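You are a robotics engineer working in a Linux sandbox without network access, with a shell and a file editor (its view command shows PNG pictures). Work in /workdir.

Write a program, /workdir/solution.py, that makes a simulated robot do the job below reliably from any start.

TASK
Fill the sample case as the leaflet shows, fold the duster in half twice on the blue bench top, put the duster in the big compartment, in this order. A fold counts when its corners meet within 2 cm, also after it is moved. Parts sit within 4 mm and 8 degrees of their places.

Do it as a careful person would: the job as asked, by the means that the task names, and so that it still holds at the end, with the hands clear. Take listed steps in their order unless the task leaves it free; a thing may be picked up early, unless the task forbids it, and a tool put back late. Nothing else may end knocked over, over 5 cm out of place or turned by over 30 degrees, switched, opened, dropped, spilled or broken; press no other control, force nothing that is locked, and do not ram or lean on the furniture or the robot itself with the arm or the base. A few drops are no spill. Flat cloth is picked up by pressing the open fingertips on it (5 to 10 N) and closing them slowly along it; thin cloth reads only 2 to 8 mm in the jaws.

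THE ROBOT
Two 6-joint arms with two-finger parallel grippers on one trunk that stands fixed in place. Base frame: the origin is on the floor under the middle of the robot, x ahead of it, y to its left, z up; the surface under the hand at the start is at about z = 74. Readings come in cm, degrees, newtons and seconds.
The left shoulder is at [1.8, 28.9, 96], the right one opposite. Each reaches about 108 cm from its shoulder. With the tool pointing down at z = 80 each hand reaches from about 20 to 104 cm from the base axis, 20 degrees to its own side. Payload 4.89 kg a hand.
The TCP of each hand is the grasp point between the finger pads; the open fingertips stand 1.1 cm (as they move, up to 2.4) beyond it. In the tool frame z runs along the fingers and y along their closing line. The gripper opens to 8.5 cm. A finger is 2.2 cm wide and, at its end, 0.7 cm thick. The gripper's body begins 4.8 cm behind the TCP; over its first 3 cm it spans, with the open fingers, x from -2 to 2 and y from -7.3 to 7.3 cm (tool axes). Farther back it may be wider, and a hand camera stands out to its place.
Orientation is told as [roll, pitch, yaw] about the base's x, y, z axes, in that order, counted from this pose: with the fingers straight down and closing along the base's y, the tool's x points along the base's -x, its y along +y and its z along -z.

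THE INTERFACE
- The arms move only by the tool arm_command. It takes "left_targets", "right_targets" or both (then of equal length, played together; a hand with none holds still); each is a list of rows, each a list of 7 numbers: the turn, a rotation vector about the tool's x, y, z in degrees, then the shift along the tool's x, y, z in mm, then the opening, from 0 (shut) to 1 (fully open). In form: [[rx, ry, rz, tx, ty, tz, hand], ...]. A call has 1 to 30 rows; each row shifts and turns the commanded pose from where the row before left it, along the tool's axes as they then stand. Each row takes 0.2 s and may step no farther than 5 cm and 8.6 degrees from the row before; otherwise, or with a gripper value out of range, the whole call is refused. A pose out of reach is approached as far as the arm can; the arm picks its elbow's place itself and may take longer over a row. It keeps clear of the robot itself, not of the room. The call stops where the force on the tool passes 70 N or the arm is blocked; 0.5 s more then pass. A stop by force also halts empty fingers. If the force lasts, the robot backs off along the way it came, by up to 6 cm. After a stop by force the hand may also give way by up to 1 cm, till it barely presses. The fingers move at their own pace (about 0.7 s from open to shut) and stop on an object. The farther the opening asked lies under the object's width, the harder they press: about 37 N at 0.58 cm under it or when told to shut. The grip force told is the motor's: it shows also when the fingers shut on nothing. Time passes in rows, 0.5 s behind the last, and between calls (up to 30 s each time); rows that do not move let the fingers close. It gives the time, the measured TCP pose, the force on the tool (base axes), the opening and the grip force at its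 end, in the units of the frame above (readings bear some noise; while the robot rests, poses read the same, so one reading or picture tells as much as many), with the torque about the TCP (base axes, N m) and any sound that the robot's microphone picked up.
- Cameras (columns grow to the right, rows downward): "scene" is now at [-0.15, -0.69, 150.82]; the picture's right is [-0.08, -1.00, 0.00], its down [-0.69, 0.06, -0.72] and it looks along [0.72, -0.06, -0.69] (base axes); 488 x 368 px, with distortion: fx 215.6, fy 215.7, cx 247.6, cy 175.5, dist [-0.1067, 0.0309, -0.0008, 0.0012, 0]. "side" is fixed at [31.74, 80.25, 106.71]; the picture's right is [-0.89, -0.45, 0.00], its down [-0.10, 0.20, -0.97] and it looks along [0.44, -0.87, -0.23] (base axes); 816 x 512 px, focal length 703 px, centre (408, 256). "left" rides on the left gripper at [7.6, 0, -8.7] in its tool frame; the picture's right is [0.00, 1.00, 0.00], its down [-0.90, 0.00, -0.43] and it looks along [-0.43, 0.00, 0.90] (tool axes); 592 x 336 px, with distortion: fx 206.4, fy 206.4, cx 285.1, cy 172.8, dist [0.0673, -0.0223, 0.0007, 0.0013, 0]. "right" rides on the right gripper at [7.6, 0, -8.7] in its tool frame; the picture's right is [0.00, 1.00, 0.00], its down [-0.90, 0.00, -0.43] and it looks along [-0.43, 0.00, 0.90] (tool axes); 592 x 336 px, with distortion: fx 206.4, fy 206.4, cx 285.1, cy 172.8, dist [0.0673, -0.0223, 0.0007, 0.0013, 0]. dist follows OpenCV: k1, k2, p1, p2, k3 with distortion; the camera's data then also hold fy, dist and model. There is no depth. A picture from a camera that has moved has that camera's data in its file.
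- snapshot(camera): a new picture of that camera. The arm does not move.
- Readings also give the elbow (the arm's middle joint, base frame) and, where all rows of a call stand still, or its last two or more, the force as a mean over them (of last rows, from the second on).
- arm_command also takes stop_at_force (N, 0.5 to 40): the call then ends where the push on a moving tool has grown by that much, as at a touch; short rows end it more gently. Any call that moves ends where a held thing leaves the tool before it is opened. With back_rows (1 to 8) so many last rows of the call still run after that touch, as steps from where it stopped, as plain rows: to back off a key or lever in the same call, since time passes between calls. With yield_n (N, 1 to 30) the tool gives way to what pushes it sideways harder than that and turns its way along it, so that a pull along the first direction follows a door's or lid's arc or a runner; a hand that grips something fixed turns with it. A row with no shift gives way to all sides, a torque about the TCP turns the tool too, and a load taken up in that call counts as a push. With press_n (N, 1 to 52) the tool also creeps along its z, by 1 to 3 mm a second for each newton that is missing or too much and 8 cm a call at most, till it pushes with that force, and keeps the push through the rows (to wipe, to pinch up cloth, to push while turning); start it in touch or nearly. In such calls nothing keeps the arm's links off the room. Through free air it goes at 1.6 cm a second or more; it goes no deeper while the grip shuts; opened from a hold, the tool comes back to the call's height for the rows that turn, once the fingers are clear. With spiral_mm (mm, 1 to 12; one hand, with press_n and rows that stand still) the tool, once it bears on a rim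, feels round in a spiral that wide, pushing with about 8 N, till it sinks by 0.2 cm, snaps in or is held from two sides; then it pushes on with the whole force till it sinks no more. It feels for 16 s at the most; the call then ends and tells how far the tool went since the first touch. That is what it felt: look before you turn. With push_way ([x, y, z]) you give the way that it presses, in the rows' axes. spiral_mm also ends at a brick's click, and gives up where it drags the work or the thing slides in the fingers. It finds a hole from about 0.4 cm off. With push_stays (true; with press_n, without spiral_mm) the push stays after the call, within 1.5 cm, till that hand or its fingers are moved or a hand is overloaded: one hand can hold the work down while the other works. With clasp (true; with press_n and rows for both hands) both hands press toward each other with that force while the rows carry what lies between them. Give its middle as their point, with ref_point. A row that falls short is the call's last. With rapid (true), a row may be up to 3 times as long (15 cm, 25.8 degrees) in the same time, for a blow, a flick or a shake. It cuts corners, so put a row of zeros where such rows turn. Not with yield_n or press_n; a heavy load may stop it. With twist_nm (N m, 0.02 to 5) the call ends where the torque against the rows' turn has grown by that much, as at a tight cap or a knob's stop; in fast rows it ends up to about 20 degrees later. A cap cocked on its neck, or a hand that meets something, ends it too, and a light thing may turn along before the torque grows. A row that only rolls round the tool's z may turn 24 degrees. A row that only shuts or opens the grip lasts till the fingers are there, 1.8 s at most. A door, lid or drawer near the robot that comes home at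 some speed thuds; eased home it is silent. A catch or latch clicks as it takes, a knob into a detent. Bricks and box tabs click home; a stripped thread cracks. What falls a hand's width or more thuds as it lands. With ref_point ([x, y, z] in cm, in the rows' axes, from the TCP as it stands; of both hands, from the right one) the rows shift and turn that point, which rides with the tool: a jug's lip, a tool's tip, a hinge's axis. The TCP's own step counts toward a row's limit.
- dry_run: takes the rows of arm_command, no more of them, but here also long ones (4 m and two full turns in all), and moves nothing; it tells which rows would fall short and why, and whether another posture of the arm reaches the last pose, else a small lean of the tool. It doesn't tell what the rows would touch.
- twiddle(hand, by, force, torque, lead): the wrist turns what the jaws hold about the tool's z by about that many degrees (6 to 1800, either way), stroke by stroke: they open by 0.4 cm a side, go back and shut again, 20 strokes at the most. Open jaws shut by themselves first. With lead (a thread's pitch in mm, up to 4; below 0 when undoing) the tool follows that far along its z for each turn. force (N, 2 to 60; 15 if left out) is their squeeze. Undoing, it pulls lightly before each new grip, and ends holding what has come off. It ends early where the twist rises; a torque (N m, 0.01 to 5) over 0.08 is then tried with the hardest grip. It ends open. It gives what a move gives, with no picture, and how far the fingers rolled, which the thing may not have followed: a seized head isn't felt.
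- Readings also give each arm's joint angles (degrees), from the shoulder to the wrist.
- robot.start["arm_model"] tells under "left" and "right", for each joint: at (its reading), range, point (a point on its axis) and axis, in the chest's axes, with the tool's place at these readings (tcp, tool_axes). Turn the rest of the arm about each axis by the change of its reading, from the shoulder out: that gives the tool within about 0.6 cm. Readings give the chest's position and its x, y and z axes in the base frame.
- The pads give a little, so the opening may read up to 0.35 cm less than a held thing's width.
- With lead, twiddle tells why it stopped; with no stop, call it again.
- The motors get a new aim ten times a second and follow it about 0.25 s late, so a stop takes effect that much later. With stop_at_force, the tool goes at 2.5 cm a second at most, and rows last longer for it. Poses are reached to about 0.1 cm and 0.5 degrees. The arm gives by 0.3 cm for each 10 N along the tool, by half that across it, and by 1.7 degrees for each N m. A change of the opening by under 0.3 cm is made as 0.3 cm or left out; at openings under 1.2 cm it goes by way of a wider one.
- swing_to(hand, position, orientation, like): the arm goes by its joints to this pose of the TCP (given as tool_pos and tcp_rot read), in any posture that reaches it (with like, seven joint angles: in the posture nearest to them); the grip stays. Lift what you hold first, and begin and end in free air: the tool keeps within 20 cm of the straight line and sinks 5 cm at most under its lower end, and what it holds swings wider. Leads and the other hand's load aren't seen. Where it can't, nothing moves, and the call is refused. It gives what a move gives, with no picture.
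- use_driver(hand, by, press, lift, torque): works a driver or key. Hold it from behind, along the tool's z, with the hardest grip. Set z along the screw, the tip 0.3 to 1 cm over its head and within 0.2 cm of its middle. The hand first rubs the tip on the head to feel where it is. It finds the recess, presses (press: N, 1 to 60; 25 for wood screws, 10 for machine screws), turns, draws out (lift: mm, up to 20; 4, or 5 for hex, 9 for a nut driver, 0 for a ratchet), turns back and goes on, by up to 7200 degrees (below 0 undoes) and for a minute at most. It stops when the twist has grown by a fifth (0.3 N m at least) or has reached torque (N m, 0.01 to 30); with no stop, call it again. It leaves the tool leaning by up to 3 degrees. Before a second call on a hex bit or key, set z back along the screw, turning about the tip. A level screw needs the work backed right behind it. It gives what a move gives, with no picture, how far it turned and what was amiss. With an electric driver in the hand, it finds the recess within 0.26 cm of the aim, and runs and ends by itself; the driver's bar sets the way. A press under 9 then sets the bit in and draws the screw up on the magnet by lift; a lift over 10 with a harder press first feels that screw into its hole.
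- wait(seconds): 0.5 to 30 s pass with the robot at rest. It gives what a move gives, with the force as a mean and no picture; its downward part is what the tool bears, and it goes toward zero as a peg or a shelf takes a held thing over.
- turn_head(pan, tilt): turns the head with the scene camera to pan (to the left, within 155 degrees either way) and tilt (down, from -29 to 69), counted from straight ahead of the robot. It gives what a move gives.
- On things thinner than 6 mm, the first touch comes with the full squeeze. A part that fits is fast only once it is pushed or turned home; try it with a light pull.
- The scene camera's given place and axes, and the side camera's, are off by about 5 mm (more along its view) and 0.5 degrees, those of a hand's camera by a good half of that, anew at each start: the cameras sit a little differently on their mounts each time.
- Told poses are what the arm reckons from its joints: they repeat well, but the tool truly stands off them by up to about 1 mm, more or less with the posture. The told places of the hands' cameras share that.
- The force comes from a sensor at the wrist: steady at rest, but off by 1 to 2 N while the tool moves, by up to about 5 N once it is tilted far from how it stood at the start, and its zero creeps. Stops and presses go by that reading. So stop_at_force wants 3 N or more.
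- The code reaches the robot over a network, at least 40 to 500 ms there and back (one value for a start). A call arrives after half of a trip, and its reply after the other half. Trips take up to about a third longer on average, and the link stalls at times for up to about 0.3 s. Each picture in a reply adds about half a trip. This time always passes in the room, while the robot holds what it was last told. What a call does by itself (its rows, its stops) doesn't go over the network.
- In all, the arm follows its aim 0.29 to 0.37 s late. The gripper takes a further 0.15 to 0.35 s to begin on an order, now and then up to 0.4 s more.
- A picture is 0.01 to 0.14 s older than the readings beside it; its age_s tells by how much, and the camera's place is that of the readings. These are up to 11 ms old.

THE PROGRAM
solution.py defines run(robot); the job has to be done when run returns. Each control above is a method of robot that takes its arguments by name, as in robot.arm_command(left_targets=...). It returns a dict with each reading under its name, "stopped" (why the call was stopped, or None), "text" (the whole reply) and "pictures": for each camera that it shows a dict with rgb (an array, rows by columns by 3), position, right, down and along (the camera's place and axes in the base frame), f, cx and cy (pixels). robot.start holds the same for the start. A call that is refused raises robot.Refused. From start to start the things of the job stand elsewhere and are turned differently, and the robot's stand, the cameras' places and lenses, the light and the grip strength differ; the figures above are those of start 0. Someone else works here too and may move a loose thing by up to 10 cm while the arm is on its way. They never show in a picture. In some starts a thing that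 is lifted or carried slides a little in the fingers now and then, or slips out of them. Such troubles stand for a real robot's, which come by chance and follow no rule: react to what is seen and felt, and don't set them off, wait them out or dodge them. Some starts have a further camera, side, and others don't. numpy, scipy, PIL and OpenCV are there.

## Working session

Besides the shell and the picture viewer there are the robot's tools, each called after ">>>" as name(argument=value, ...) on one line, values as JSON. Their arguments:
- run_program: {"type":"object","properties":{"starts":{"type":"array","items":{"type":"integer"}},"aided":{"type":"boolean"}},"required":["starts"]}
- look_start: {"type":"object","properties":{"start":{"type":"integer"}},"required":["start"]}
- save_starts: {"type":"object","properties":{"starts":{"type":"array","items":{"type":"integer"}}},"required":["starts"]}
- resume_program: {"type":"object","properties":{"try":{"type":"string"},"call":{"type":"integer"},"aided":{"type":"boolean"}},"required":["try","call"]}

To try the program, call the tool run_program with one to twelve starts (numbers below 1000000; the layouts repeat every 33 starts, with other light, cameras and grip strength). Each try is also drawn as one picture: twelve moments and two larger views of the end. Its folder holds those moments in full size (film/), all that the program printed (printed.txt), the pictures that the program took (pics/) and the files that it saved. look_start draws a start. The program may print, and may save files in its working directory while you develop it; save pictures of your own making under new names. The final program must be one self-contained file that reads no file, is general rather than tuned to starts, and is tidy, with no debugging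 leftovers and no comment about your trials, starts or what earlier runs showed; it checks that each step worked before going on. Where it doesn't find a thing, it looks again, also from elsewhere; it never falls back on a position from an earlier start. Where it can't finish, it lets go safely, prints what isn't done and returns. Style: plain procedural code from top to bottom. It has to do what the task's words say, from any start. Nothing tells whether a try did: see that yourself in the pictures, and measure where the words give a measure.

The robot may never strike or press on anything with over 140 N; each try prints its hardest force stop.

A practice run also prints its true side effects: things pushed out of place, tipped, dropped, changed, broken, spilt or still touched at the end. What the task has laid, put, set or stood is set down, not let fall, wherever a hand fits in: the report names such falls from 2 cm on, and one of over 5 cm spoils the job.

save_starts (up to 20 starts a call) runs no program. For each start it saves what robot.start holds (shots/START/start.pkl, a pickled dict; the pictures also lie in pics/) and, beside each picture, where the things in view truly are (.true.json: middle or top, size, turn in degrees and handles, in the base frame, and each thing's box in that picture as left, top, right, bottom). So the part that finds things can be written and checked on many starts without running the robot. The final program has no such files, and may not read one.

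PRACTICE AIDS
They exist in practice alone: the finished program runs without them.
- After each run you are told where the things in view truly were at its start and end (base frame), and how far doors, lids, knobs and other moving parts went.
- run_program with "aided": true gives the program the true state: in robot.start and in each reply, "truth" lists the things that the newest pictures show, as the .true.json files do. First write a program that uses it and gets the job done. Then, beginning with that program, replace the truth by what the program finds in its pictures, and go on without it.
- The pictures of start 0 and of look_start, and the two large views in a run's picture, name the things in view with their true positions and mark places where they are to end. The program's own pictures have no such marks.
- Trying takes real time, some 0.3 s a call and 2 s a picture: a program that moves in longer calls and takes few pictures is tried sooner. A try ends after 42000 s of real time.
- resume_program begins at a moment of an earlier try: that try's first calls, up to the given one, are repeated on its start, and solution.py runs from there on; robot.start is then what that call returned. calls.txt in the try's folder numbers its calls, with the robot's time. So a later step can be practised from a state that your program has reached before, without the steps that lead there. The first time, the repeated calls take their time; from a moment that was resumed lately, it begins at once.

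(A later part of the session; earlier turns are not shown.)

View /workdir/tmp/a.png

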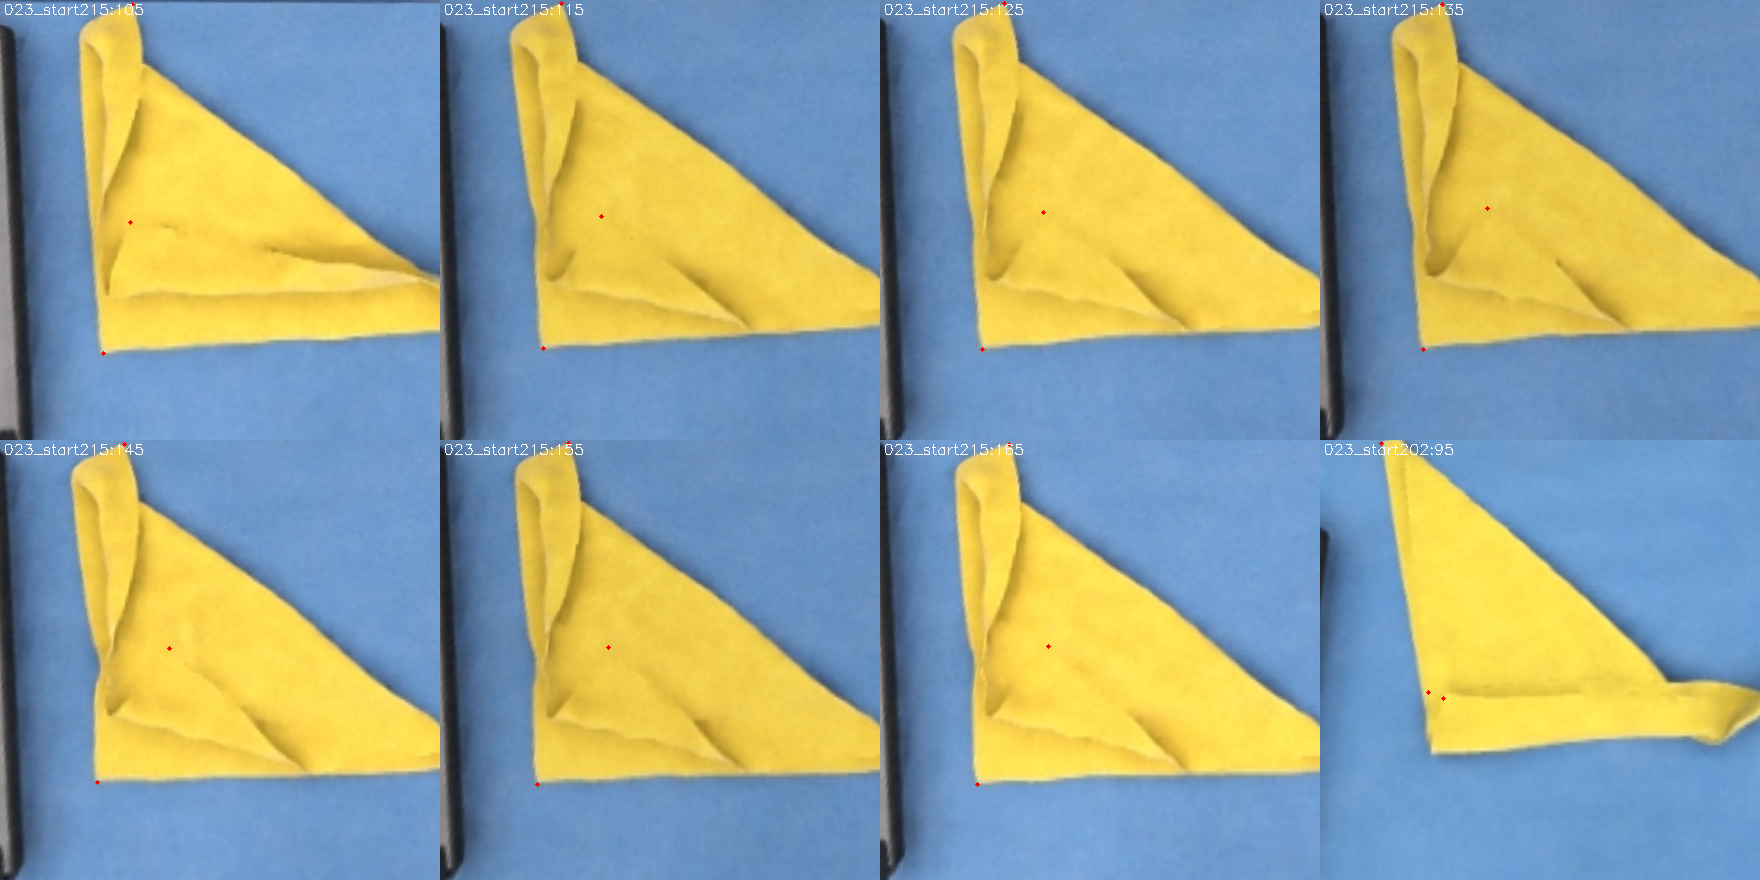

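```bash
cd /workdir && ls && wc -l dev/{const,core,see,parts,clsee,cloth,main}.py && cat dev/const.py dev/main.py
```

```text
__pycache__
b.sh
chk.py
cv.py
cz.py
d.sh
dev
lg.py
mont.py
pics
raw.py
runs
shots
solution.py
start0
summ.py
tl.py
tmp
vw.py
   48 dev/const.py
  223 dev/core.py
  323 dev/see.py
  390 dev/parts.py
  120 dev/clsee.py
  413 dev/cloth.py
  113 dev/main.py
 1630 total
import cv2
import numpy as np
from scipy.spatial.transform import Rotation

# Lengths are in cm and angles in degrees, all in the base frame.
HANDS = ('left', 'right')
SIDE = {'left': 1.0, 'right': -1.0}
OTHER = {'left': 'right', 'right': 'left'}
DOWN = np.diag([-1.0, 1.0, -1.0])
JAWS = 8.5
CAMERA = np.array([7.6, 0.0, -8.7])
# The x and z of the upper front edge of the robot's trunk.
TRUNK = np.array([15.4, 80.0])

# The heights of the bench top, of the pockets' floor and of the foam.
BENCH, FLOOR, FOAM = 74.0, 74.5, 75.3
# The heights of a held part's underside on its way and over its pocket.
CARRY, HOVER = 78.5, 77.4
# The parts in the leaflet's order: their width, length and height, and the middle of their pockets in the case's frame.
STICKS = ('red', 'orange', 'yellow', 'green', 'blue', 'purple', 'pink', 'white')
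PARTS = STICKS + ('battery pack', 'remote')
SIZE = {**{name: (1.2, 8.0, 1.5) for name in STICKS}, 'battery pack': (3.0, 5.0, 2.2), 'remote': (3.4, 8.0, 1.7)}
PLACE = {**{name: (3.272 * (k - 3.5), 10.4) for k, name in enumerate(STICKS)},
         'battery pack': (9.93, -10.35), 'remote': (9.93, -1.12), 'duster': (-4.0, -6.0)}
PLAY = 0.15
DOME = 0.25
ON_ITS_SIDE = 1.32
DIP = 9.0
# Half sizes of the case, of its big compartment and of the battery's label.
CASE = np.array([14.5, 16.5])
COMPARTMENT = np.array([9.78, 9.8])
LABEL = np.array([1.75, 1.15])
# The duster's side, the spacing of its outline's points, how much of it a pinch gathers, and how far it overhangs to be taken.
DUSTER = 30.0
STRIDE = 0.2
CELL = 0.12
BITE = 3.6
OVERHANG = 2.4
ASLANT = 35
MARGIN = 2.3
# The robot's time, in seconds, after which nothing is begun anew.
PATIENCE = 2000.0
# Each thing's colour in full light, in a picture that is balanced on the bench top.
COLOUR = {'red': (262, 69, 62), 'orange': (290, 170, 66), 'yellow': (284, 264, 82), 'green': (74, 220, 110),
          'blue': (69, 152, 275), 'purple': (183, 102, 252), 'pink': (292, 194, 254), 'white': (283, 285, 287),
          'bench': (100, 147, 200)}

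state = {}


# ---------------------------------------------------------------- the job

def shaped(outline, folds, slack):
    """Whether the outline is that of the duster lying flat, or neatly folded this many times."""
    _, sides, share = boxed(outline)
    fit(outline, folds)
    if not folds:
        return share * np.prod(sides) > 540 and faces_robot(outline)
    return abs(sides - (DUSTER / folds, DUSTER / 2)).max() < 0.9 + slack and share > 0.9 - slack / 10


def stowed(outline, slack):
    """Whether the outline is that of the folded duster, lying in the big compartment."""
    fit(outline, 3)
    inside = abs(within(state['case'], outline) - PLACE['duster']) < COMPARTMENT + 0.5
    # Lying higher than the bench, it looks a little larger.
    return inside.all() and abs(boxed(outline)[1] / 1.03 - DUSTER / 2).max() < 1.1 + slack


def clear_hands():
    """Lays down whatever the hands hold, and parks them."""
    if 'front' in state:
        put_down()
    for hand in HANDS:
        if state['opening'][hand] == 0 and gap(hand) > 0.5:
            go(hand, at_height(where(hand), BENCH), step=0.5, stop_at_force=3.5)
            let_go(hand, gap(hand) + 1.6)
        park(hand)


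def attempt(step, *arguments):
    """Runs a step. If a move is refused or a picture cannot be read, the hands are cleared and the step has failed."""
    try:
        return step(*arguments)
    except (state['robot'].Refused, ValueError, IndexError, cv2.error) as trouble:
        log('TROUBLE', __import__('traceback').format_exc())
        print(f'{step.__name__} was broken off: {trouble}')
        clear_hands()
        return False


def fill_case():
    """Puts the parts in, in the leaflet's order."""
    for _ in range(3):
        for name in empty_pockets():
            for _ in range(8):
                part = find_part(name) if state['now']['time_s'] < PATIENCE else None
                if part is None:
                    break
                if attempt(put_in, name, part):
                    state['seated'].add(name)
                    break
        check_parts()
        if not empty_pockets():
            return


def fold_and_stow():
    """Spreads the duster, folds it twice and stows it, beginning anew where it looks wrong."""
    done = tries = 0
    slack = 0.0
    while True:
        clear_hands()
        outline = find_duster(done == 3)
        log('== attempt', 0, min(done, 2))
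        if outline is None:
            state['stage'] = 0
            return
        right = tries < 2 and (stowed(outline, slack) if done == 3 else shaped(outline, done, slack))
        state['stage'] = done if right else 0
        if state['stage'] == 3 or (not right and state['now']['time_s'] > PATIENCE):
            return
        if not right:
            slack += 0.15 * (done > 0)
            done = tries = 0
            worked = attempt(spread, outline)
            log('==', 'spread', done, worked, state['now']['time_s'])
        elif attempt(fold, done) if done < 2 else attempt(stow):
            done, tries = done + 1, 0
            log('==', 'stow' if done == 3 else 'fold', done, True, state['now']['time_s'])
        else:
            tries += 1
            log('==', 'stow' if done == 2 else 'fold', done, False, state['now']['time_s'])


def do_job():
    if not find_case():
        print('The sample case was not found.')
        return
    for hand in HANDS:
        calibrate(hand)
    fill_case()
    log('left over', empty_pockets(), state['now']['time_s'], int(time.time() - T0))
    measure_bench()
    log('zone', state['outer'], lane(state['outer'], 0), state['front'])
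    fold_and_stow()
    check_parts()


def run(robot):
    state.clear()
    state.update(robot=robot, stage=0, now=dict(robot.start), case=None, parts={}, seated=set(), hindered=set(),
                 side='left', opening={hand: JAWS for hand in HANDS},
                 error={camera: np.zeros(6) for camera in (*HANDS, 'scene')},
                 gain={camera: np.ones(3, np.float32) for camera in (*HANDS, 'scene')})
    attempt(do_job)
    clear_hands()
    undone = [f'the {name} is not in its pocket' for name in empty_pockets()]
    undone += ['the duster is not folded twice'] * (state['stage'] < 2)
    undone += ['the duster is not in its compartment'] * (state['stage'] < 3)
    print('Not done: ' + '; '.join(undone) + '.' if undone else 'Done.')
```

```bash
cd /workdir && cat dev/cloth.py
```

```text
# ---------------------------------------------------------------- holding the duster
# The duster is worked beside the case. It is taken by its faces where it overhangs the bench's front edge.
# A swing is the angle by which the fingers point down, a slant that by which they point toward the other hand.
# A grip is the fingertips' x and y in a frame that rides with the cloth, the slant, and the camera's side (1 is outward).

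def lane(hand, out):
    """The y that lies this far out from the case on this hand's side."""
    return SIDE[hand] * ((placed(state['case'], rectangle(CASE))[:, 1] * SIDE[hand]).max() + out)


def behind_edge(back, y):
    return np.array([state['front'] + back, y, 0.0])


def view_from(hand, xy, distance, pitch=0):
    """A picture by the hand's camera of this place on the bench, or of the nearest place that the hand gets a view of."""
    park(OTHER[hand])
    for target in np.linspace(xy[:2], (65, 30 * SIDE[hand]), 8):
        views = [viewing(hand, raised(target, BENCH), 0, distance, -SIDE[hand] * aside, pitch) for aside in (0, 8, 16, 24)]
        q = min((q for q in views if q is not None), key=lambda q: max(q[4], 5), default=None)
        if q is not None:
            travel(hand, q, opening=JAWS)
            break
    picture = look(hand)
    rep('look', hand)
    return picture


def measure_bench():
    """Picks the side of the case that both hands reach better, finds the bench's front edge, and trues the head's camera."""
    outer = 'left' if lane('left', 0) < -lane('right', 4) else 'right'
    y = lane(outer, 15)
    state.update(outer=outer, front=bench_front(view_from(outer, (62, y), 36), y))
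    floor = {outer: floor_map(view_from(outer, behind_edge(5, y), 37, ASLANT))}
    park(outer)
    picture = look('scene')
    case, _, share = fit_case([picture], state['case'], empty_pockets(), 0.01)
    shift = [state['front'] - bench_front(picture, y, state['front'], 2.5), (state['case'][1] - case[1]) * (share > 0.4), 0]
    log('head', np.array(shift), share, state['case'] - case)
    state['error']['scene'][:3] += [np.dot(picture[k], shift) for k in ('right', 'down', 'along')]
    state['floor'] = {**floor, 'scene': floor_map(look('scene'))}


def overhang_at(y):
    """How far the duster seems to overhang the bench here, as the head's camera sees it."""
    yellow, origin = yellow_map(look('scene'))
    columns = abs(origin[1] + CELL * np.arange(yellow.shape[1]) - y) < 20
    rows = (yellow - state['floor']['scene'] > 30)[:, columns].sum(1) > 4
    return state['front'] - origin[0] - CELL * rows.argmax() if rows.any() else None


def fingertips(hand):
    q = where(hand)
    return q[:3] + finger_length(gap(hand)) * axes(q)[:, 2]


def holds(hands):
    return all(0.04 < gap(hand) < 2.0 for hand in hands)


def clamp(hand, tip, swing, slant, camera, turn=0.0, openings=(0.0,)):
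    """The pose for holding cloth by its faces with the lower fingertip here, as near these angles as the arm reaches."""
    level = axes(pose((0, 0), 0, -90 * SIDE[hand] * camera, (90, 0)))
    changes = [(change, more) for change in range(-36, 25, 3) for more in range(0, 46, 5) if swing + change > 25]
    for change, more in sorted(changes, key=lambda option: abs(option[0]) + 3 * option[1]) + [(0, 0)]:
        swung = Rotation.from_euler('zyz', [-SIDE[hand] * (slant + more), swing + change, turn], degrees=True).as_matrix()
        poses = [pose_of(tip + swung @ (-finger_length(opening), 0, opening / 2), swung @ level) for opening in openings]
        if all(reachable(hand, q, 80.0) for q in poses):
            break
    return poses[0]


def gather(sides, first, last, **options):
    """Takes the jaws slowly from one opening to the other, while the finger on the given side of each tool's y stays."""
    openings = [first, *np.linspace(first, last, 9), last]
    lagging = np.array([first, first, *openings[:-1]])
    steps = list(zip(-5 * np.diff(lagging), -10 * np.diff(finger_length(lagging)), np.array(openings) / JAWS))
    state['opening'].update({hand: last for hand in sides})
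    call('arm_command', **{hand + '_targets': [[0, 0, 0, 0, float(side * y), float(z), float(opening)] for y, z, opening in steps]
                           for hand, side in sides.items()}, **options)


def pressing(hand, newtons):
    """The push to ask of a hand that now hovers, for it to press down this hard despite its sensor's drift."""
    return newtons + float(np.clip(state['now'][hand + '_wrist_force'][2], -2, 3))


def lower_fingers(hands):
    return {hand: -np.sign(axes(where(hand))[2, 1]) for hand in hands}


def pinch(outline):
    """Presses the open fingers down at the cloth's rim, if it can some way along from a corner, and shuts them along it.

    Returns the hand that holds the cloth, or None.
    """
    corners = cloth_corners(outline)
    sides = [(corner['index'] + way * int(9 / STRIDE)) % len(outline) for corner in corners
             for way, run in zip((1, -1), corner['runs']) if squareness(corner) > 0.7 and run > 12]
    rims = {*sides, *cv2.convexHull(np.float32(outline), returnPoints=False).ravel(), *range(0, len(outline), 15)}
    on_bench = (outline[:, 0] > state['front'] + 3) & (abs(within(state['case'], outline)) > CASE + 3).any(1)
    in_case = (abs(within(state['case'], outline) - PLACE['duster']) < COMPARTMENT - 1.0).all(1)
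    merit = {k: min([5.0] + [np.linalg.norm(outline[k] - corner['tip']) for corner in corners]) + (k in sides) + np.random.rand()
             for k in rims if on_bench[k] or in_case[k]}
    for hand, k in [(hand, k) for hand in (state['side'], OTHER[state['side']]) for k in sorted(merit, key=merit.get, reverse=True)]:
        inward = across(unit(outline[(k + 8) % len(outline)] - outline[k - 8]))
        if cv2.pointPolygonTest(np.float32(outline), tuple(np.float32(outline[k] - 3 * inward)), True) > -2.5:
            continue
        for pitch in (0, 10, -10, 20, -20):
            q = tips_at(outline[k] + inward * BITE / 2, FOAM if in_case[k] else BENCH, wrap(bearing(inward) - 90, 180), BITE, pitch)
            if workable(hand, q) and workable(hand, shifted(q, *(inward * BITE / 2))):
                park(OTHER[hand])
                travel(hand, shifted(q, dz=9), opening=BITE)
                push = pressing(hand, 7)
                go(hand, shifted(q, dz=0.45))
                gather({hand: np.sign(axes(q)[:2, 1] @ inward)}, BITE, 0.0, press_n=push, push_way=[float(-v) for v in axes(q)[2]])
                go(hand, shifted(where(hand), dz=5), step=3.0)
                rep('pinched', hand)
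                log('   side', k in sides)
                if 0.13 < gap(hand) < 2.0:
                    return hand
                release([hand])
                return None
    return None


def slide(hand, start, goal):
    """Presses the open fingertips lightly on the cloth and slides it from one frame to the other."""
    q = tips_at(start, BENCH + 0.4, wrap(start[2]), 8.0)
    change = np.array([*(goal - start)[:2], 0, wrap(goal[2] - start[2]), 0, 0])
    travel(hand, shifted(q, dz=5), opening=8.0)
    push = pressing(hand, 4)
    go(hand, q)
    shares = np.linspace(0, 1, int(max(np.linalg.norm(change[:2]) / 1.2, abs(change[3]) / 5)) + 2)
    go(hand, *[q] * 6, *(q + share * change for share in shares), press_n=push)
    rep('slid', hand)
    go(hand, shifted(where(hand), dz=5))


def take_edge(grasps):
    """Scoops up what overhangs the bench and shuts the jaws on it. A hand's grasp is its y, overhang, slant and camera's side."""
    paths = {}
    for hand, (y, overhang, slant, camera) in grasps.items():
        path = [clamp(hand, np.array([state['front'] + x, y, BENCH + z]), 30, slant, camera, 0, (6.5, 6.5 * (z < 0)))
                for x, z in ((-overhang - 2.2, 0.5 - overhang), (-0.5, -min(overhang + 0.3, 4)), (-0.25, 0.2))]
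        path = [shifted(q, -1.1 * abs(axes(q)[0, 0])) for q in path]
        paths[hand] = [shifted(path[0], dz=9), *path]
    for part, step in ((slice(2), 4.8), (slice(2, 4), 1.5)):
        if (move({hand: path[part] for hand, path in paths.items()}, 6.5, step)
                or any(np.linalg.norm(where(hand)[:3] - path[part][-1][:3]) > 0.8 for hand, path in paths.items())):
            rep('scoop failed', *grasps)
            return False
    rep('scooped', *grasps)
    gather(lower_fingers(grasps), 6.5, 0.0)
    rep('taken', *grasps)
    return holds(grasps)


def held_pose(hand, grip, frame, height, swing):
    return clamp(hand, raised(placed(frame, grip[:2]), BENCH + height), swing, *grip[2:], frame[2])


def bring(grips, *steps, step=3.5, **options):
    """Takes the held cloth through these steps, each a frame, a height and a swing. Returns whether it is still held."""
    stopped = move({hand: [held_pose(hand, grip, *given) for given in steps] for hand, grip in grips.items()}, step=step, **options)
    rep('brought', *grips)
    return not stopped and holds(grips)


def hang(grips, y, length):
    """Lifts the held cloth till it hangs free in front of the bench."""
    tips = np.mean([fingertips(hand) for hand in grips], 0)
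    move({hand: [shifted(where(hand), dz=3)] for hand in grips})
    return bring(grips, (behind_edge((tips[0] - state['front']) / 2, (tips[1] + y) / 2), length * 0.8, 80),
                 (behind_edge(-6, y), length + 2, 90), step=4.5)


def drape(grips, y, length, way, wanted=3.4, least=-np.inf):
    """Draws the hanging cloth back over the bench's edge, at first this way, till it seems to overhang as far as wanted.

    Gives up if that would take less than the least way.
    """
    def comfortable(hand, back):
        q = held_pose(hand, grips[hand], behind_edge(back, y), 5, 90)
        return reachable(hand, q) and axes(q)[0, 2] < 0.6 and axes(q)[2, 2] < -0.55 and q[0] < 92

    most = next((back for back in range(34, 10, -1) if all(comfortable(hand, back) for hand in grips)), 10)
    log('   most', most)
    steps = [(behind_edge(-7, y), 14, 90)]
    for _ in range(10):
        if not bring(grips, *steps, (behind_edge(min(way, most), y), 6 + max(way - most, 0) / 0.7, 90), step=3.5):
            return False
        overhang = overhang_at(y)
        if overhang is None:
            return False
        excess = overhang - wanted
        rep('head'); log('   excess', way, excess)
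        if abs(excess) < 0.9:
            return True
        if excess > 0:
            steps, way = [], way + max(0.75 * excess, 1.0, 1.35 * excess - 2.2)
        elif way > 3 and way + excess > least and hang(grips, y, length):
            steps, way = [(behind_edge(-7, y), 14, 90)], max(way + excess - 1.5, 3)
        else:
            break
    return False


def release(hands):
    """Lowers the hands near to the bench and lets the cloth go."""
    if max(fingertips(hand)[2] for hand in hands) > BENCH + 4.5:
        move({hand: [shifted(where(hand), dz=BENCH + 3.5 - fingertips(hand)[2])] for hand in hands}, step=3.0)
    jaws(hands, 4.5)
    move({hand: [drawn_back(where(hand), 8)] for hand in hands})
    rep('released', *hands)


def put_down():
    """Lays whatever the hands hold on the bench beside the case, and clears the hands."""
    hands = [hand for hand in HANDS if state['opening'][hand] == 0 and holds([hand])]
    for hand in HANDS:
        if hand not in hands:
            if where(hand)[2] < 82 and where(hand)[0] < state['front'] + 2:
                go(hand, shifted(where(hand), dx=-6), opening=4.5)
            park(hand)
            state['opening'][hand] = JAWS
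    if hands:
        y = np.mean([fingertips(hand)[1] for hand in hands])
        half = np.ptp([fingertips(hand)[1] for hand in hands]) / 2
        grips = {hand: (0, SIDE[hand] * half, 20, -np.sign(SIDE[hand] * where(hand)[3])) for hand in hands}
        y = lane('left' if y > state['case'][1] else 'right', 19 if half else 14)
        bring(grips, (behind_edge(2, y), 28 if half else 38, 90), (behind_edge(14, y), 24, 90), (behind_edge(17, y), 6, 90))
        release(hands)
        for hand in hands:
            park(hand)


# ---------------------------------------------------------------- spreading the duster

def find_duster(in_case=False):
    """The duster's outline, or None if it is not to be seen."""
    compartment = placed(state['case'], PLACE['duster'])
    views = [(hand, behind_edge(back, lane(hand, out)), 42) for back, out in ((14, 16), (30, 0), (8, 35))
             for hand in (state['side'], OTHER[state['side']])]
    for view in [(hand_for(compartment[1] + 8), compartment, 34)] * in_case + views:
        outline = cloth_outline(view_from(*view))
        if outline is not None:
            state['side'] = 'left' if outline[:, 1].mean() > state['case'][1] else 'right'
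            return outline
    return None


def take_tail(hand):
    """Takes the corner that overhangs the bench farthest. Returns how deep it lies in the jaws, or None."""
    tail = tail_of(cloth_outline(look('scene'), state['floor']['scene']))
    rep('head')
    if tail is None:
        return None
    depth, inward = state['front'] - tail['tip'][0] - 0.5, np.clip(wrap(tail['inward']), -30, 30)
    log('   tail', tail['tip'], 'angle', round(tail['angle']), 'inward', round(wrap(tail['inward'])), np.array(tail['runs']), 'depth', depth)
    grasp = (tail['tip'][1] + 0.7 * depth * np.tan(np.radians(inward)), depth + 0.5, 10 if hand == state['outer'] else 28, 1)
    return depth if depth > 1.5 and take_edge({hand: grasp}) else None


def spread(outline):
    """Gets hold of two neighbouring corners, each the lowest point of the hanging duster, and lays it out by them."""
    first = pinch(outline)
    if first is None:
        return False
    outer = state['side'] = state['outer']
    camera = -np.sign(SIDE[first] * where(first)[3])
    for _ in range(4):
        second, y = OTHER[first], lane(outer, 14)
        park(second)
        grips = {first: (0, 0, 0 if first == outer else 30, camera)}
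        depths = [take_tail(second) if hang({first: (0, 0, 0, camera)}, y, 38) and drape(grips, y, 38, 12) else None]
        if None in depths:
            return False

        half, y = np.clip(np.linalg.norm(fingertips(first) - fingertips(second)) / 2, 7, 14.5), lane(outer, 19)
        grips = {first: (0, SIDE[first] * half, 25, camera), second: (0, SIDE[second] * half, 40, 1)}
        log('   half', half)
        if not hang(grips, y, 29):
            return False
        unfurled = drape(grips, y, 29, 12, least=7.0)
        if not holds(HANDS):
            return False
        release([first])
        if unfurled:
            break
        # It hangs short, so it is still rolled up: hang it anew by the corner that is held already.
        first, camera = second, 1
        log('== swap')
    else:
        return False
    depths.append(take_tail(first))
    if None in depths:
        return False

    half = DUSTER / 2 - sum(depths) / np.sqrt(8) - 1.0
    grips = {hand: (0, SIDE[hand] * half, 40, 1) for hand in HANDS}
    if not (hang(grips, y, 29) and drape(grips, y, 29, 23, 0.2)) or fingertips(outer)[0] < state['front'] + 12:
        return False
    release(HANDS)
    return True


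# ---------------------------------------------------------------- folding and stowing the duster

def offer_edge(folds, y):
    """Slides the cloth till the edge by which it is to be taken overhangs the bench.

    Returns the y of that edge's two ends and how far it overhangs near them, or None.
    """
    hand = state['outer']
    for attempt in range(7):
        outline = cloth_outline(view_from(hand, behind_edge(5, y), 37, ASLANT), state['floor'][hand])
        if outline is None:
            return None
        frame, length = near_edge(outline, folds)
        log('   edge', frame, length)
        if abs(length - (DUSTER / 2 if folds else DUSTER)) > 5:
            return None
        seen = np.array([state['front'] - outline[abs(outline[:, 1] - aside) < 1.1, 0].min(initial=frame[0] + DUSTER)
                         for aside in placed(frame, [(0, length / 2 - MARGIN), (0, MARGIN - length / 2)])[:, 1]])
        # Seen aslant from in front, what droops over the edge looks longer than it is.
        overhangs = np.minimum(seen, seen / 1.2)
        misses = abs(overhangs - OVERHANG)
        log('   overhangs', seen)
        crossings = outline[abs(outline[:, 0] - state['front'] - 0.5) < 0.5, 1]
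        if abs(frame[2]) < 10 and misses.max() < 0.6 + 0.08 * attempt and len(crossings):
            return (crossings.max(), crossings.min()), overhangs
        if abs(frame[2]) > 15:
            point, goal = (DUSTER / (4 if folds == 2 else 2), 0), behind_edge(2, lane(hand, 19) if abs(frame[2]) > 40 else y)
        else:
            frame[0] = state['front'] - overhangs.mean()
            if overhangs.min() > 0 or not folds:
                frame[2] = bearing((length - 2 * MARGIN, overhangs[0] - overhangs[1]))
            aside = (length / 2 - 7.5) * np.sign(misses[0] - misses[1]) * (np.ptp(overhangs) > 0.7)
            point, goal = (2.6 + max(overhangs.max(), OVERHANG), aside), behind_edge(-OVERHANG, y)
        slide(hand, np.array([*placed(frame, point), frame[2]]), goal + (*point, 0))
    return None


def take_near_edge(folds, y):
    """Takes the cloth by both ends of its near edge. Returns the grips and how deep the edge lies in each, or None."""
    offered = offer_edge(folds, y)
    if offered is None:
        return None
    ends, overhangs = offered
    if not take_edge({hand: (end - MARGIN * SIDE[hand], 1.2 * overhang, 20, 1) for hand, end, overhang in zip(HANDS, ends, overhangs)}):
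        return None
    return {hand: (0, SIDE[hand] * ((ends[0] - ends[1]) / 2 - MARGIN), 20, 1) for hand in HANDS}, overhangs - 0.3


def along(frame, *steps):
    """Steps for the held cloth, each given as a distance along the frame's x, a height and a swing."""
    return [(np.array([*placed(frame, (x, 0)), frame[2]]), height, swing) for x, height, swing in steps]


def land(grips, insets, frame, slack, height):
    """Sets the held edge down along this frame's y, lets go at this height and draws the fingers out from under it."""
    grips = {hand: (inset, *grips[hand][1:]) for hand, inset in zip(HANDS, insets)}
    if not bring(grips, *along(frame, (slack + 2.4, height + 2.2, 60), (slack, height, 60)), step=1.2):
        return False
    gather(lower_fingers(HANDS), 0.0, 3.0)
    rep('opened', *HANDS)
    move({hand: [shifted(where(hand), *(-(insets.max() + 2.2) * heading(frame[2])), 3.1 - height)] for hand in HANDS}, step=0.8)
    rep('landed', *HANDS)
    return True


def fold(folds):
    """Hangs the cloth by its near edge, lays the other half on the bench and brings the held edge over onto it."""
    y = lane(state['outer'], 12 if folds else 19)
    taken = take_near_edge(folds, y)
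    if taken is None:
        return False
    grips, insets = taken
    half = grips['left'][1] + MARGIN
    for _ in range(2):
        if not (hang(grips, y, DUSTER - insets.mean())
                and bring(grips, *along(behind_edge(0, y), (-7, 17, 90), (24, 11, 90)), step=3.0)
                and bring(grips, *along(behind_edge(0, y), (19, 11, 88), (14, 10.5, 80), (11.5, 9.5, 72)), step=2.0)):
            return False
        below = [nearest_corner(cloth_outline(look(hand)), placed(behind_edge(3, y), (0, SIDE[hand] * half)), 6) for hand in HANDS]
        rep('below')
        log('   below', *[c and (np.round(c['tip'], 1).tolist(), round(c['angle']), round(squareness(c), 2)) for c in below])
        if all(corner is not None and abs(corner['angle'] - 90) < 25 for corner in below):
            frame, length = edge_between(*(corner['tip'] for corner in below))
            if abs(length - 2 * half) < 2.5:
                log('   insets', insets, frame)
                return land(grips, insets, frame, 0.1 if folds else 0.4, 2.3)
    return False


def stow():
    """Takes the folded duster by its loose edges and lays it in the big compartment, the far side first."""
    find_case()
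    y = lane(state['outer'], 12)
    taken = take_near_edge(2, y)
    if taken is None:
        return False
    grips, insets = taken
    depth, turn = DUSTER / 2 - 0.3, wrap(state['case'][2], 90)
    reach = depth - insets.mean()
    near = np.array([*(placed(state['case'], PLACE['duster']) - heading(turn) * depth / 2), turn])
    log('   stow', placed(state['case'], PLACE['duster']), turn)
    return (bring(grips, *along(behind_edge(0, y), (1, 8, 45), (5, reach + 6, 70)), *along(near, (reach, reach + 6, 70)))
            and bring(grips, *along(near, (reach + 0.5, reach + 1, 70), (depth - reach / 2, reach / 2 + 0.5, 62)), step=1.5)
            and land(grips, insets, near, 0.2, 1.45))
```

```bash
cd /workdir && cat dev/core.py dev/clsee.py
```

```text
# ---------------------------------------------------------------- geometry

def unit(v):
    v = np.asarray(v, float)
    return v / max(np.linalg.norm(v), 1e-9)


def heading(degrees):
    return np.array([np.cos(np.radians(degrees)), np.sin(np.radians(degrees))])


def bearing(v):
    return float(np.degrees(np.arctan2(v[1], v[0])))


def across(v):
    return np.array([-v[1], v[0]])


def wrap(angle, period=360.0):
    return (angle + period / 2) % period - period / 2


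def pose(xy, z, yaw=0.0, lean=(0.0, 0.0)):
    """A tool pose: x, y, z, yaw, and the degrees by which the fingers lean toward +x and +y."""
    return np.array([xy[0], xy[1], z, yaw, lean[0], lean[1]], float)


def axes(q):
    lean = Rotation.from_rotvec([q[5], -q[4], 0.0], degrees=True)
    return (lean * Rotation.from_euler('z', q[3], degrees=True)).as_matrix() @ DOWN


def pose_of(position, R):
    lean = unit(R[:2, 2]) * np.degrees(np.arccos(np.clip(-R[2, 2], -1, 1)))
    upright = axes(pose((0, 0), 0, 0, lean)) @ DOWN
    return pose(position, position[2], bearing(-(upright.T @ R)[:, 0]), lean)


def shoulder(hand):
    return np.array([6.0, 42.0 * SIDE[hand], 96.0])


def posture(hand, q):
    """The arm's span from shoulder to wrist, the bearing of its plane, its last three joint angles, and the wrist's place."""
    R = axes(q)
    wrist = q[:3] - 24.2 * R[:, 2] - shoulder(hand)
    offset = -13.4 * SIDE[hand]
    plane = bearing(wrist) - np.degrees(np.arcsin(np.clip(offset / np.hypot(*wrist[:2]), -1, 1)))
    normal = np.append(across(heading(plane)), 0.0)
    link = unit(np.cross(R[:, 2], normal))
    reach = wrist - 10.0 * link - offset * normal
    span = np.linalg.norm(reach)
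    forearm = np.arccos(reach[2] / span) + np.arccos(np.clip((span ** 2 + 39.2 ** 2 - 42.5 ** 2) / (78.4 * span), -1, 1))
    pitch = np.degrees(forearm + np.arctan2(link[2], link[:2] @ heading(plane)))
    bend = np.degrees(np.arccos(np.clip(R[:, 2] @ normal, -1, 1)))
    roll = np.degrees(np.arctan2(R[:, 1] @ link, -R[:, 0] @ link))
    return span, plane, pitch, bend, roll, shoulder(hand) + reach


def reachable(hand, q, most=80.6):
    span, _, pitch, bend, roll, wrist = posture(hand, q)
    from_trunk = np.linalg.norm(np.maximum(wrist[[0, 2]] - TRUNK, 0))
    return 19.0 < span < most and 0.0 < pitch < 268.0 and 20.0 < bend < 160.0 and abs(roll) < 160.0 and from_trunk > 7.8


def unwound(hand, q):
    """The same pose with its yaw counted so that the wrist gets there without meeting its stop."""
    q = q.copy()
    _, plane, _, _, roll, _ = posture(hand, q)
    q[3] = plane - roll + wrap(q[3] - plane + roll)
    return q


# ---------------------------------------------------------------- moving

def call(name, **arguments):
    reply = getattr(state['robot'], name)(**arguments)
    state['now'] = {**state['now'], **reply}
    return reply


def where(hand):
    R = Rotation.from_euler('xyz', state['now'][hand + '_tcp_rot'], degrees=True).as_matrix() @ DOWN
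    return unwound(hand, pose_of(state['now'][hand + '_tool_pos'], R))


def gap(hand):
    return state['now'][hand + '_finger_gap']


def row(a, b, opening):
    Ra = axes(a)
    turn = Rotation.from_matrix(Ra.T @ axes(b)).as_rotvec(degrees=True)
    return [float(v) for v in (*turn, *(Ra.T @ (b[:3] - a[:3]) * 10), np.clip(opening / JAWS, 0, 1))]


def move(paths, opening=None, step=4.8, **options):
    """Takes each hand of paths through its list of poses, the hands in step. Returns why it stopped, if it did."""
    if opening is not None:
        state['opening'].update({hand: opening for hand in paths})
    last = {hand: where(hand) for hand in paths}
    rows = {hand: [] for hand in paths}
    for goals in zip(*paths.values()):
        goals = {hand: unwound(hand, q) for hand, q in zip(paths, goals)}
        count = 1
        for hand, q in goals.items():
            way = np.linspace(last[hand], q, 5)
            turn = 4 * max(np.linalg.norm(row(a, b, 0)[:3]) for a, b in zip(way, way[1:]))
            count = max(count, int(np.ceil(max(np.linalg.norm(q[:3] - last[hand][:3]) / step, turn / 8.1))))
        for hand, q in goals.items():
            way = np.linspace(last[hand], q, count + 1)
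            rows[hand] += [row(a, b, state['opening'][hand]) for a, b in zip(way, way[1:])]
        last = goals
    for first in range(0, len(next(iter(rows.values()))), 30):
        reply = call('arm_command', **{hand + '_targets': rows[hand][first:first + 30] for hand in rows}, **options)
        if reply['stopped']:
            return reply['stopped']
    return None


def go(hand, *path, **options):
    return move({hand: path}, **options)


def jaws(hands, *openings, **options):
    """Works the fingers through these openings while the hands stay."""
    for hand in hands:
        state['opening'][hand] = openings[-1]
    rows = [[0.0] * 6 + [float(np.clip(o / JAWS, 0, 1))] for o in openings]
    return call('arm_command', **{hand + '_targets': rows for hand in hands}, **options)['stopped']


def shifted(q, dx=0.0, dy=0.0, dz=0.0):
    return q + [dx, dy, dz, 0, 0, 0]


def drawn_back(q, distance):
    return shifted(q, *(-distance * axes(q)[:, 2]))


def at_height(q, z):
    return pose(q, z, q[3], q[4:])


def leaning(hand, xy, z, yaw, least=0.0):
    """The pose at this place that leans outward just as far as the arm's reach asks."""
    outward = unit(np.asarray(xy[:2]) - shoulder(hand)[:2])
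    for lean in np.arange(least, 56.0, 2.5):
        q = pose(xy, z, yaw, outward * lean)
        if reachable(hand, q):
            break
    return q


def finger_length(opening):
    """How far the fingertips stand beyond the TCP."""
    return np.sqrt(5.715 ** 2 - (opening / 2 - 0.6) ** 2) - 3.285


def tips_at(xy, z, yaw, opening, pitch=0.0, roll=0.0):
    """The pose with the fingertips' middle over xy and their lowest corner at z."""
    q = pose(xy, z, yaw, heading(yaw) * pitch + heading(yaw + 90) * roll)
    R = axes(q)
    q[:3] -= finger_length(opening) * R[:, 2]
    q[2] += 1.1 * abs(R[2, 0]) + (opening / 2 + 0.7) * abs(R[2, 1])
    return q


def viewing(hand, target, yaw, distance, aside=0.0, least=0):
    """A pose from which the hand's camera sees the target clear of the fingers, or None."""
    for pitch in range(least, 46, 5):
        q = pose(target, target[2], yaw, heading(yaw) * pitch)
        q[:3] -= axes(q) @ (CAMERA + distance * unit([-0.18, 0, 1]) + [0, aside, 0])
        if reachable(hand, q) and q[2] > 82 and (q[:3] + axes(q) @ CAMERA)[0] < 100:
            return q
    return None


def travel(hand, *path, **options):
    """Takes an empty hand along a path, first up and clear of the things on the bench."""
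    q = where(hand)
    return go(hand, *([at_height(q, 85)] if q[2] < 84 else []), *path, **options)


def park(hand):
    rest = pose((52, 57 * SIDE[hand]), 100)
    if np.linalg.norm(where(hand)[:3] - rest[:3]) > 1:
        travel(hand, at_height(where(hand), max(where(hand)[2], 90)), rest)


# ---------------------------------------------------------------- seeing

def project(picture, points):
    """Pixels of points in a picture; far outside it for points that the camera does not face."""
    rel = np.asarray(points, float) - picture['position']
    depth = rel @ picture['along']
    x, y = (rel @ picture[k] / np.maximum(depth, 1e-3) for k in ('right', 'down'))
    r2 = x * x + y * y
    k1, k2, p1, p2, k3 = picture.get('dist', (0, 0, 0, 0, 0))
    radial = 1 + r2 * (k1 + r2 * (k2 + r2 * k3))
    u = (x * radial + 2 * p1 * x * y + p2 * (r2 + 2 * x * x)) * picture['f'] + picture['cx']
    v = (y * radial + 2 * p2 * x * y + p1 * (r2 + 2 * y * y)) * picture.get('fy', picture['f']) + picture['cy']
    return np.where(((depth > 0.5) & (r2 < 3.2))[..., None], np.stack([u, v], -1), -1e4)


def unproject(picture, pixels, z):
    """Where the rays through these pixels meet the level z."""
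    K = np.array([[picture['f'], 0, picture['cx']], [0, picture.get('fy', picture['f']), picture['cy']], [0, 0, 1.0]])
    flat = cv2.undistortPointsIter(np.asarray(pixels, float).reshape(-1, 1, 2), K,
                                   np.asarray(picture.get('dist', np.zeros(5)), float), None, None,
                                   (cv2.TERM_CRITERIA_COUNT, 20, 0)).reshape(-1, 2)
    rays = flat[:, :1] * picture['right'] + flat[:, 1:] * picture['down'] + picture['along']
    return (picture['position'] + rays * ((z - picture['position'][2]) / np.minimum(rays[:, 2:], -1e-3)))[:, :2]


def plan_view(picture, image, origin, size, cell, z):
    """An image from this picture's camera, redrawn on the level z: x runs down the rows, y along the columns."""
    x, y = np.meshgrid(*(origin[k] + cell * np.arange(int(size[k] / cell)) for k in (0, 1)), indexing='ij')
    uv = project(picture, np.stack([x, y, np.full_like(x, z)], -1)).astype(np.float32)
    return cv2.remap(image, uv[..., 0], uv[..., 1], cv2.INTER_LINEAR, borderValue=0)


# ---------------------------------------------------------------- seeing the duster
# A corner is a dict: its tip, the directions of its two edges, how far each runs straight, and its angle.

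def bench_front(picture, y, near=60.0, doubt=10.0):
    """The x of the bench top's front edge."""
    blue = np.median(plan_view(picture, picture['colours'][..., 2], (near - doubt, y - 15), (2 * doubt, 30), 0.05, BENCH), 1)
    return near - doubt + 0.05 * (4 + np.argmax(blue[8:] - blue[:-8]))


def yellow_map(picture):
    """How yellow the bench and what is seen in front of it are, as a plan view, and that view's origin."""
    origin, (red, green, blue) = np.array([40.0, picture['position'][1] - 60]), cv2.split(picture['colours'])
    yellow = plan_view(picture, np.min([red, green, 2 * green - red + 40], 0) - blue, origin, (75, 120), CELL, BENCH + 0.2)
    return cv2.GaussianBlur(yellow, (0, 0), 1), origin


def floor_map(picture):
    """How yellow the floor looks in front of the bench, from where this picture was taken."""
    floor = cv2.dilate(np.maximum(yellow_map(picture)[0], 0), np.ones((5, 121)))
    floor[int((state['front'] - 41) / CELL):] = 0
    return floor


def cloth_outline(picture, ground=0):
    """The duster's outline as it would lie on the bench, as points STRIDE apart with the cloth on their left, or None."""
    yellow, origin = yellow_map(picture)
    contours = cv2.findContours(np.uint8(yellow - ground > 30), cv2.RETR_EXTERNAL, cv2.CHAIN_APPROX_NONE)[0]
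    outlines = [origin + CELL * contour[:, 0, ::-1] for contour in contours if cv2.contourArea(contour) * CELL ** 2 > 50]
    outlines = [points for points in outlines if state['front'] - 8 < points[:, 0].mean() < 108]
    if not outlines:
        return None
    points = max(outlines, key=lambda points: cv2.contourArea(np.float32(points)))
    points = points[::int(np.sign(cv2.contourArea(np.float32(points), True)))]
    points = np.mean([np.roll(points, k, 0) for k in (-1, 0, 1)], 0)
    run = np.cumsum(np.linalg.norm(points - np.roll(points, 1, 0), axis=1))
    return np.stack([np.interp(np.arange(run[0], run[-1], STRIDE), run, points[:, k]) for k in (0, 1)], 1)


def straight_run(points):
    """The line that these points begin with: a point on it, its direction, and how long they keep to it."""
    count = 8
    while count < len(points) and abs((points[3:count] - points[3]) @ across(unit(points[count] - points[3]))).max() < 0.45:
        count += 1
    first = points[3:min(count, 28)]
    return first.mean(0), unit(first[len(first) // 2:].mean(0) - first[:len(first) // 2].mean(0)), count * STRIDE


def cloth_corners(outline):
    ahead, behind = (np.roll(outline, k, 0) - outline for k in (-10, 10))
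    angles = np.degrees(np.arctan2(ahead[:, 0] * behind[:, 1] - ahead[:, 1] * behind[:, 0], (ahead * behind).sum(1))) % 360
    corners = []
    for k in np.flatnonzero((angles < 135) & (angles <= np.min([np.roll(angles, k) for k in range(-6, 7)], 0))):
        around = np.roll(outline, -k, 0)
        (a, u, m), (b, v, n) = straight_run(around[:200]), straight_run(around[:-200:-1])
        tip = a + u * ((b - a) @ across(v)) / (u @ across(v) + 1e-9)
        tip = outline[k] + unit(tip - outline[k]) * min(np.linalg.norm(tip - outline[k]), 0.5)
        corners.append({'index': k, 'tip': tip, 'edges': (u, v), 'runs': (m, n), 'angle': (bearing(v) - bearing(u)) % 360,
                        'inward': bearing(u + v)})
    return corners


def squareness(corner):
    """How much a corner of the outline looks like one of the duster's own corners lying flat, up to 1."""
    return min(min(corner['runs']) / 6, 1) - max(abs(corner['angle'] - 90) - 8, 0) / 45


def tail_of(outline, direction=180):
    """The corner that sticks out farthest along this bearing, or None."""
    corners = [] if outline is None else cloth_corners(outline)
    return max(corners, key=lambda corner: corner['tip'] @ heading(direction) + 2 * squareness(corner), default=None)


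def nearest_corner(outline, xy, radius):
    corners = [] if outline is None else [c for c in cloth_corners(outline) if np.linalg.norm(c['tip'] - xy) < radius]
    return max(corners, key=lambda corner: squareness(corner) - np.linalg.norm(corner['tip'] - xy) / 5, default=None)


def edge_between(left, right):
    """The edge between two points: the frame in its middle, with x pointing into the cloth, and its length."""
    return np.array([*(left + right) / 2, wrap(bearing(left - right) - 90)]), np.linalg.norm(left - right)


def faces_robot(outline):
    """Whether a whole side of the duster lies straight and faces the robot."""
    corners = [corner for corner in cloth_corners(outline) if squareness(corner) > 0.2]
    for left in corners:
        for right in corners:
            frame, length = edge_between(left['tip'], right['tip'])
            between = np.roll(outline, -left['index'], 0)[:(right['index'] - left['index']) % len(outline) + 1]
            if -2.6 < length - DUSTER < 2 and abs(frame[2]) < 38 and abs(within(frame, between)[:, 0]).max() < 2.5:
                return True
    return False


def boxed(outline):
    """The outline's bounding rectangle: its frame, with x along its length, its sides, and the share that is cloth."""
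    middle, sides, angle = cv2.minAreaRect(np.float32(outline))
    frame = np.array([*middle, angle + 90 * (sides[1] > sides[0])])
    return frame, np.sort(sides)[::-1], cv2.contourArea(np.float32(outline)) / np.prod(sides)


def near_edge(outline, folds):
    """The edge by which the duster is to be taken when it is folded this many times."""
    if not folds:
        return edge_between(*(outline[np.argmax(outline @ heading(diagonal))] for diagonal in (135, -135)))
    frame, sides, _ = boxed(outline)
    if folds == 2 and abs(wrap(frame[2], 180)) > 45:
        frame, sides = frame + (0, 0, 90), sides[::-1]
    frame[2] = wrap(frame[2], 180)
    return np.array([*placed(frame, (-sides[0] / 2, 0)), frame[2]]), sides[1]


def fold_measures(outline):
    """The folded duster's width along the bench's edge, and its depth near each of its two sides."""
    frame = boxed(outline)[0]
    frame[2] = wrap(frame[2], 90)
    depth, side = within(frame, outline).T
    return np.ptp(side), *(np.ptp(depth[abs(side - end) < 2.5]) for end in (side.max(), side.min()))
```

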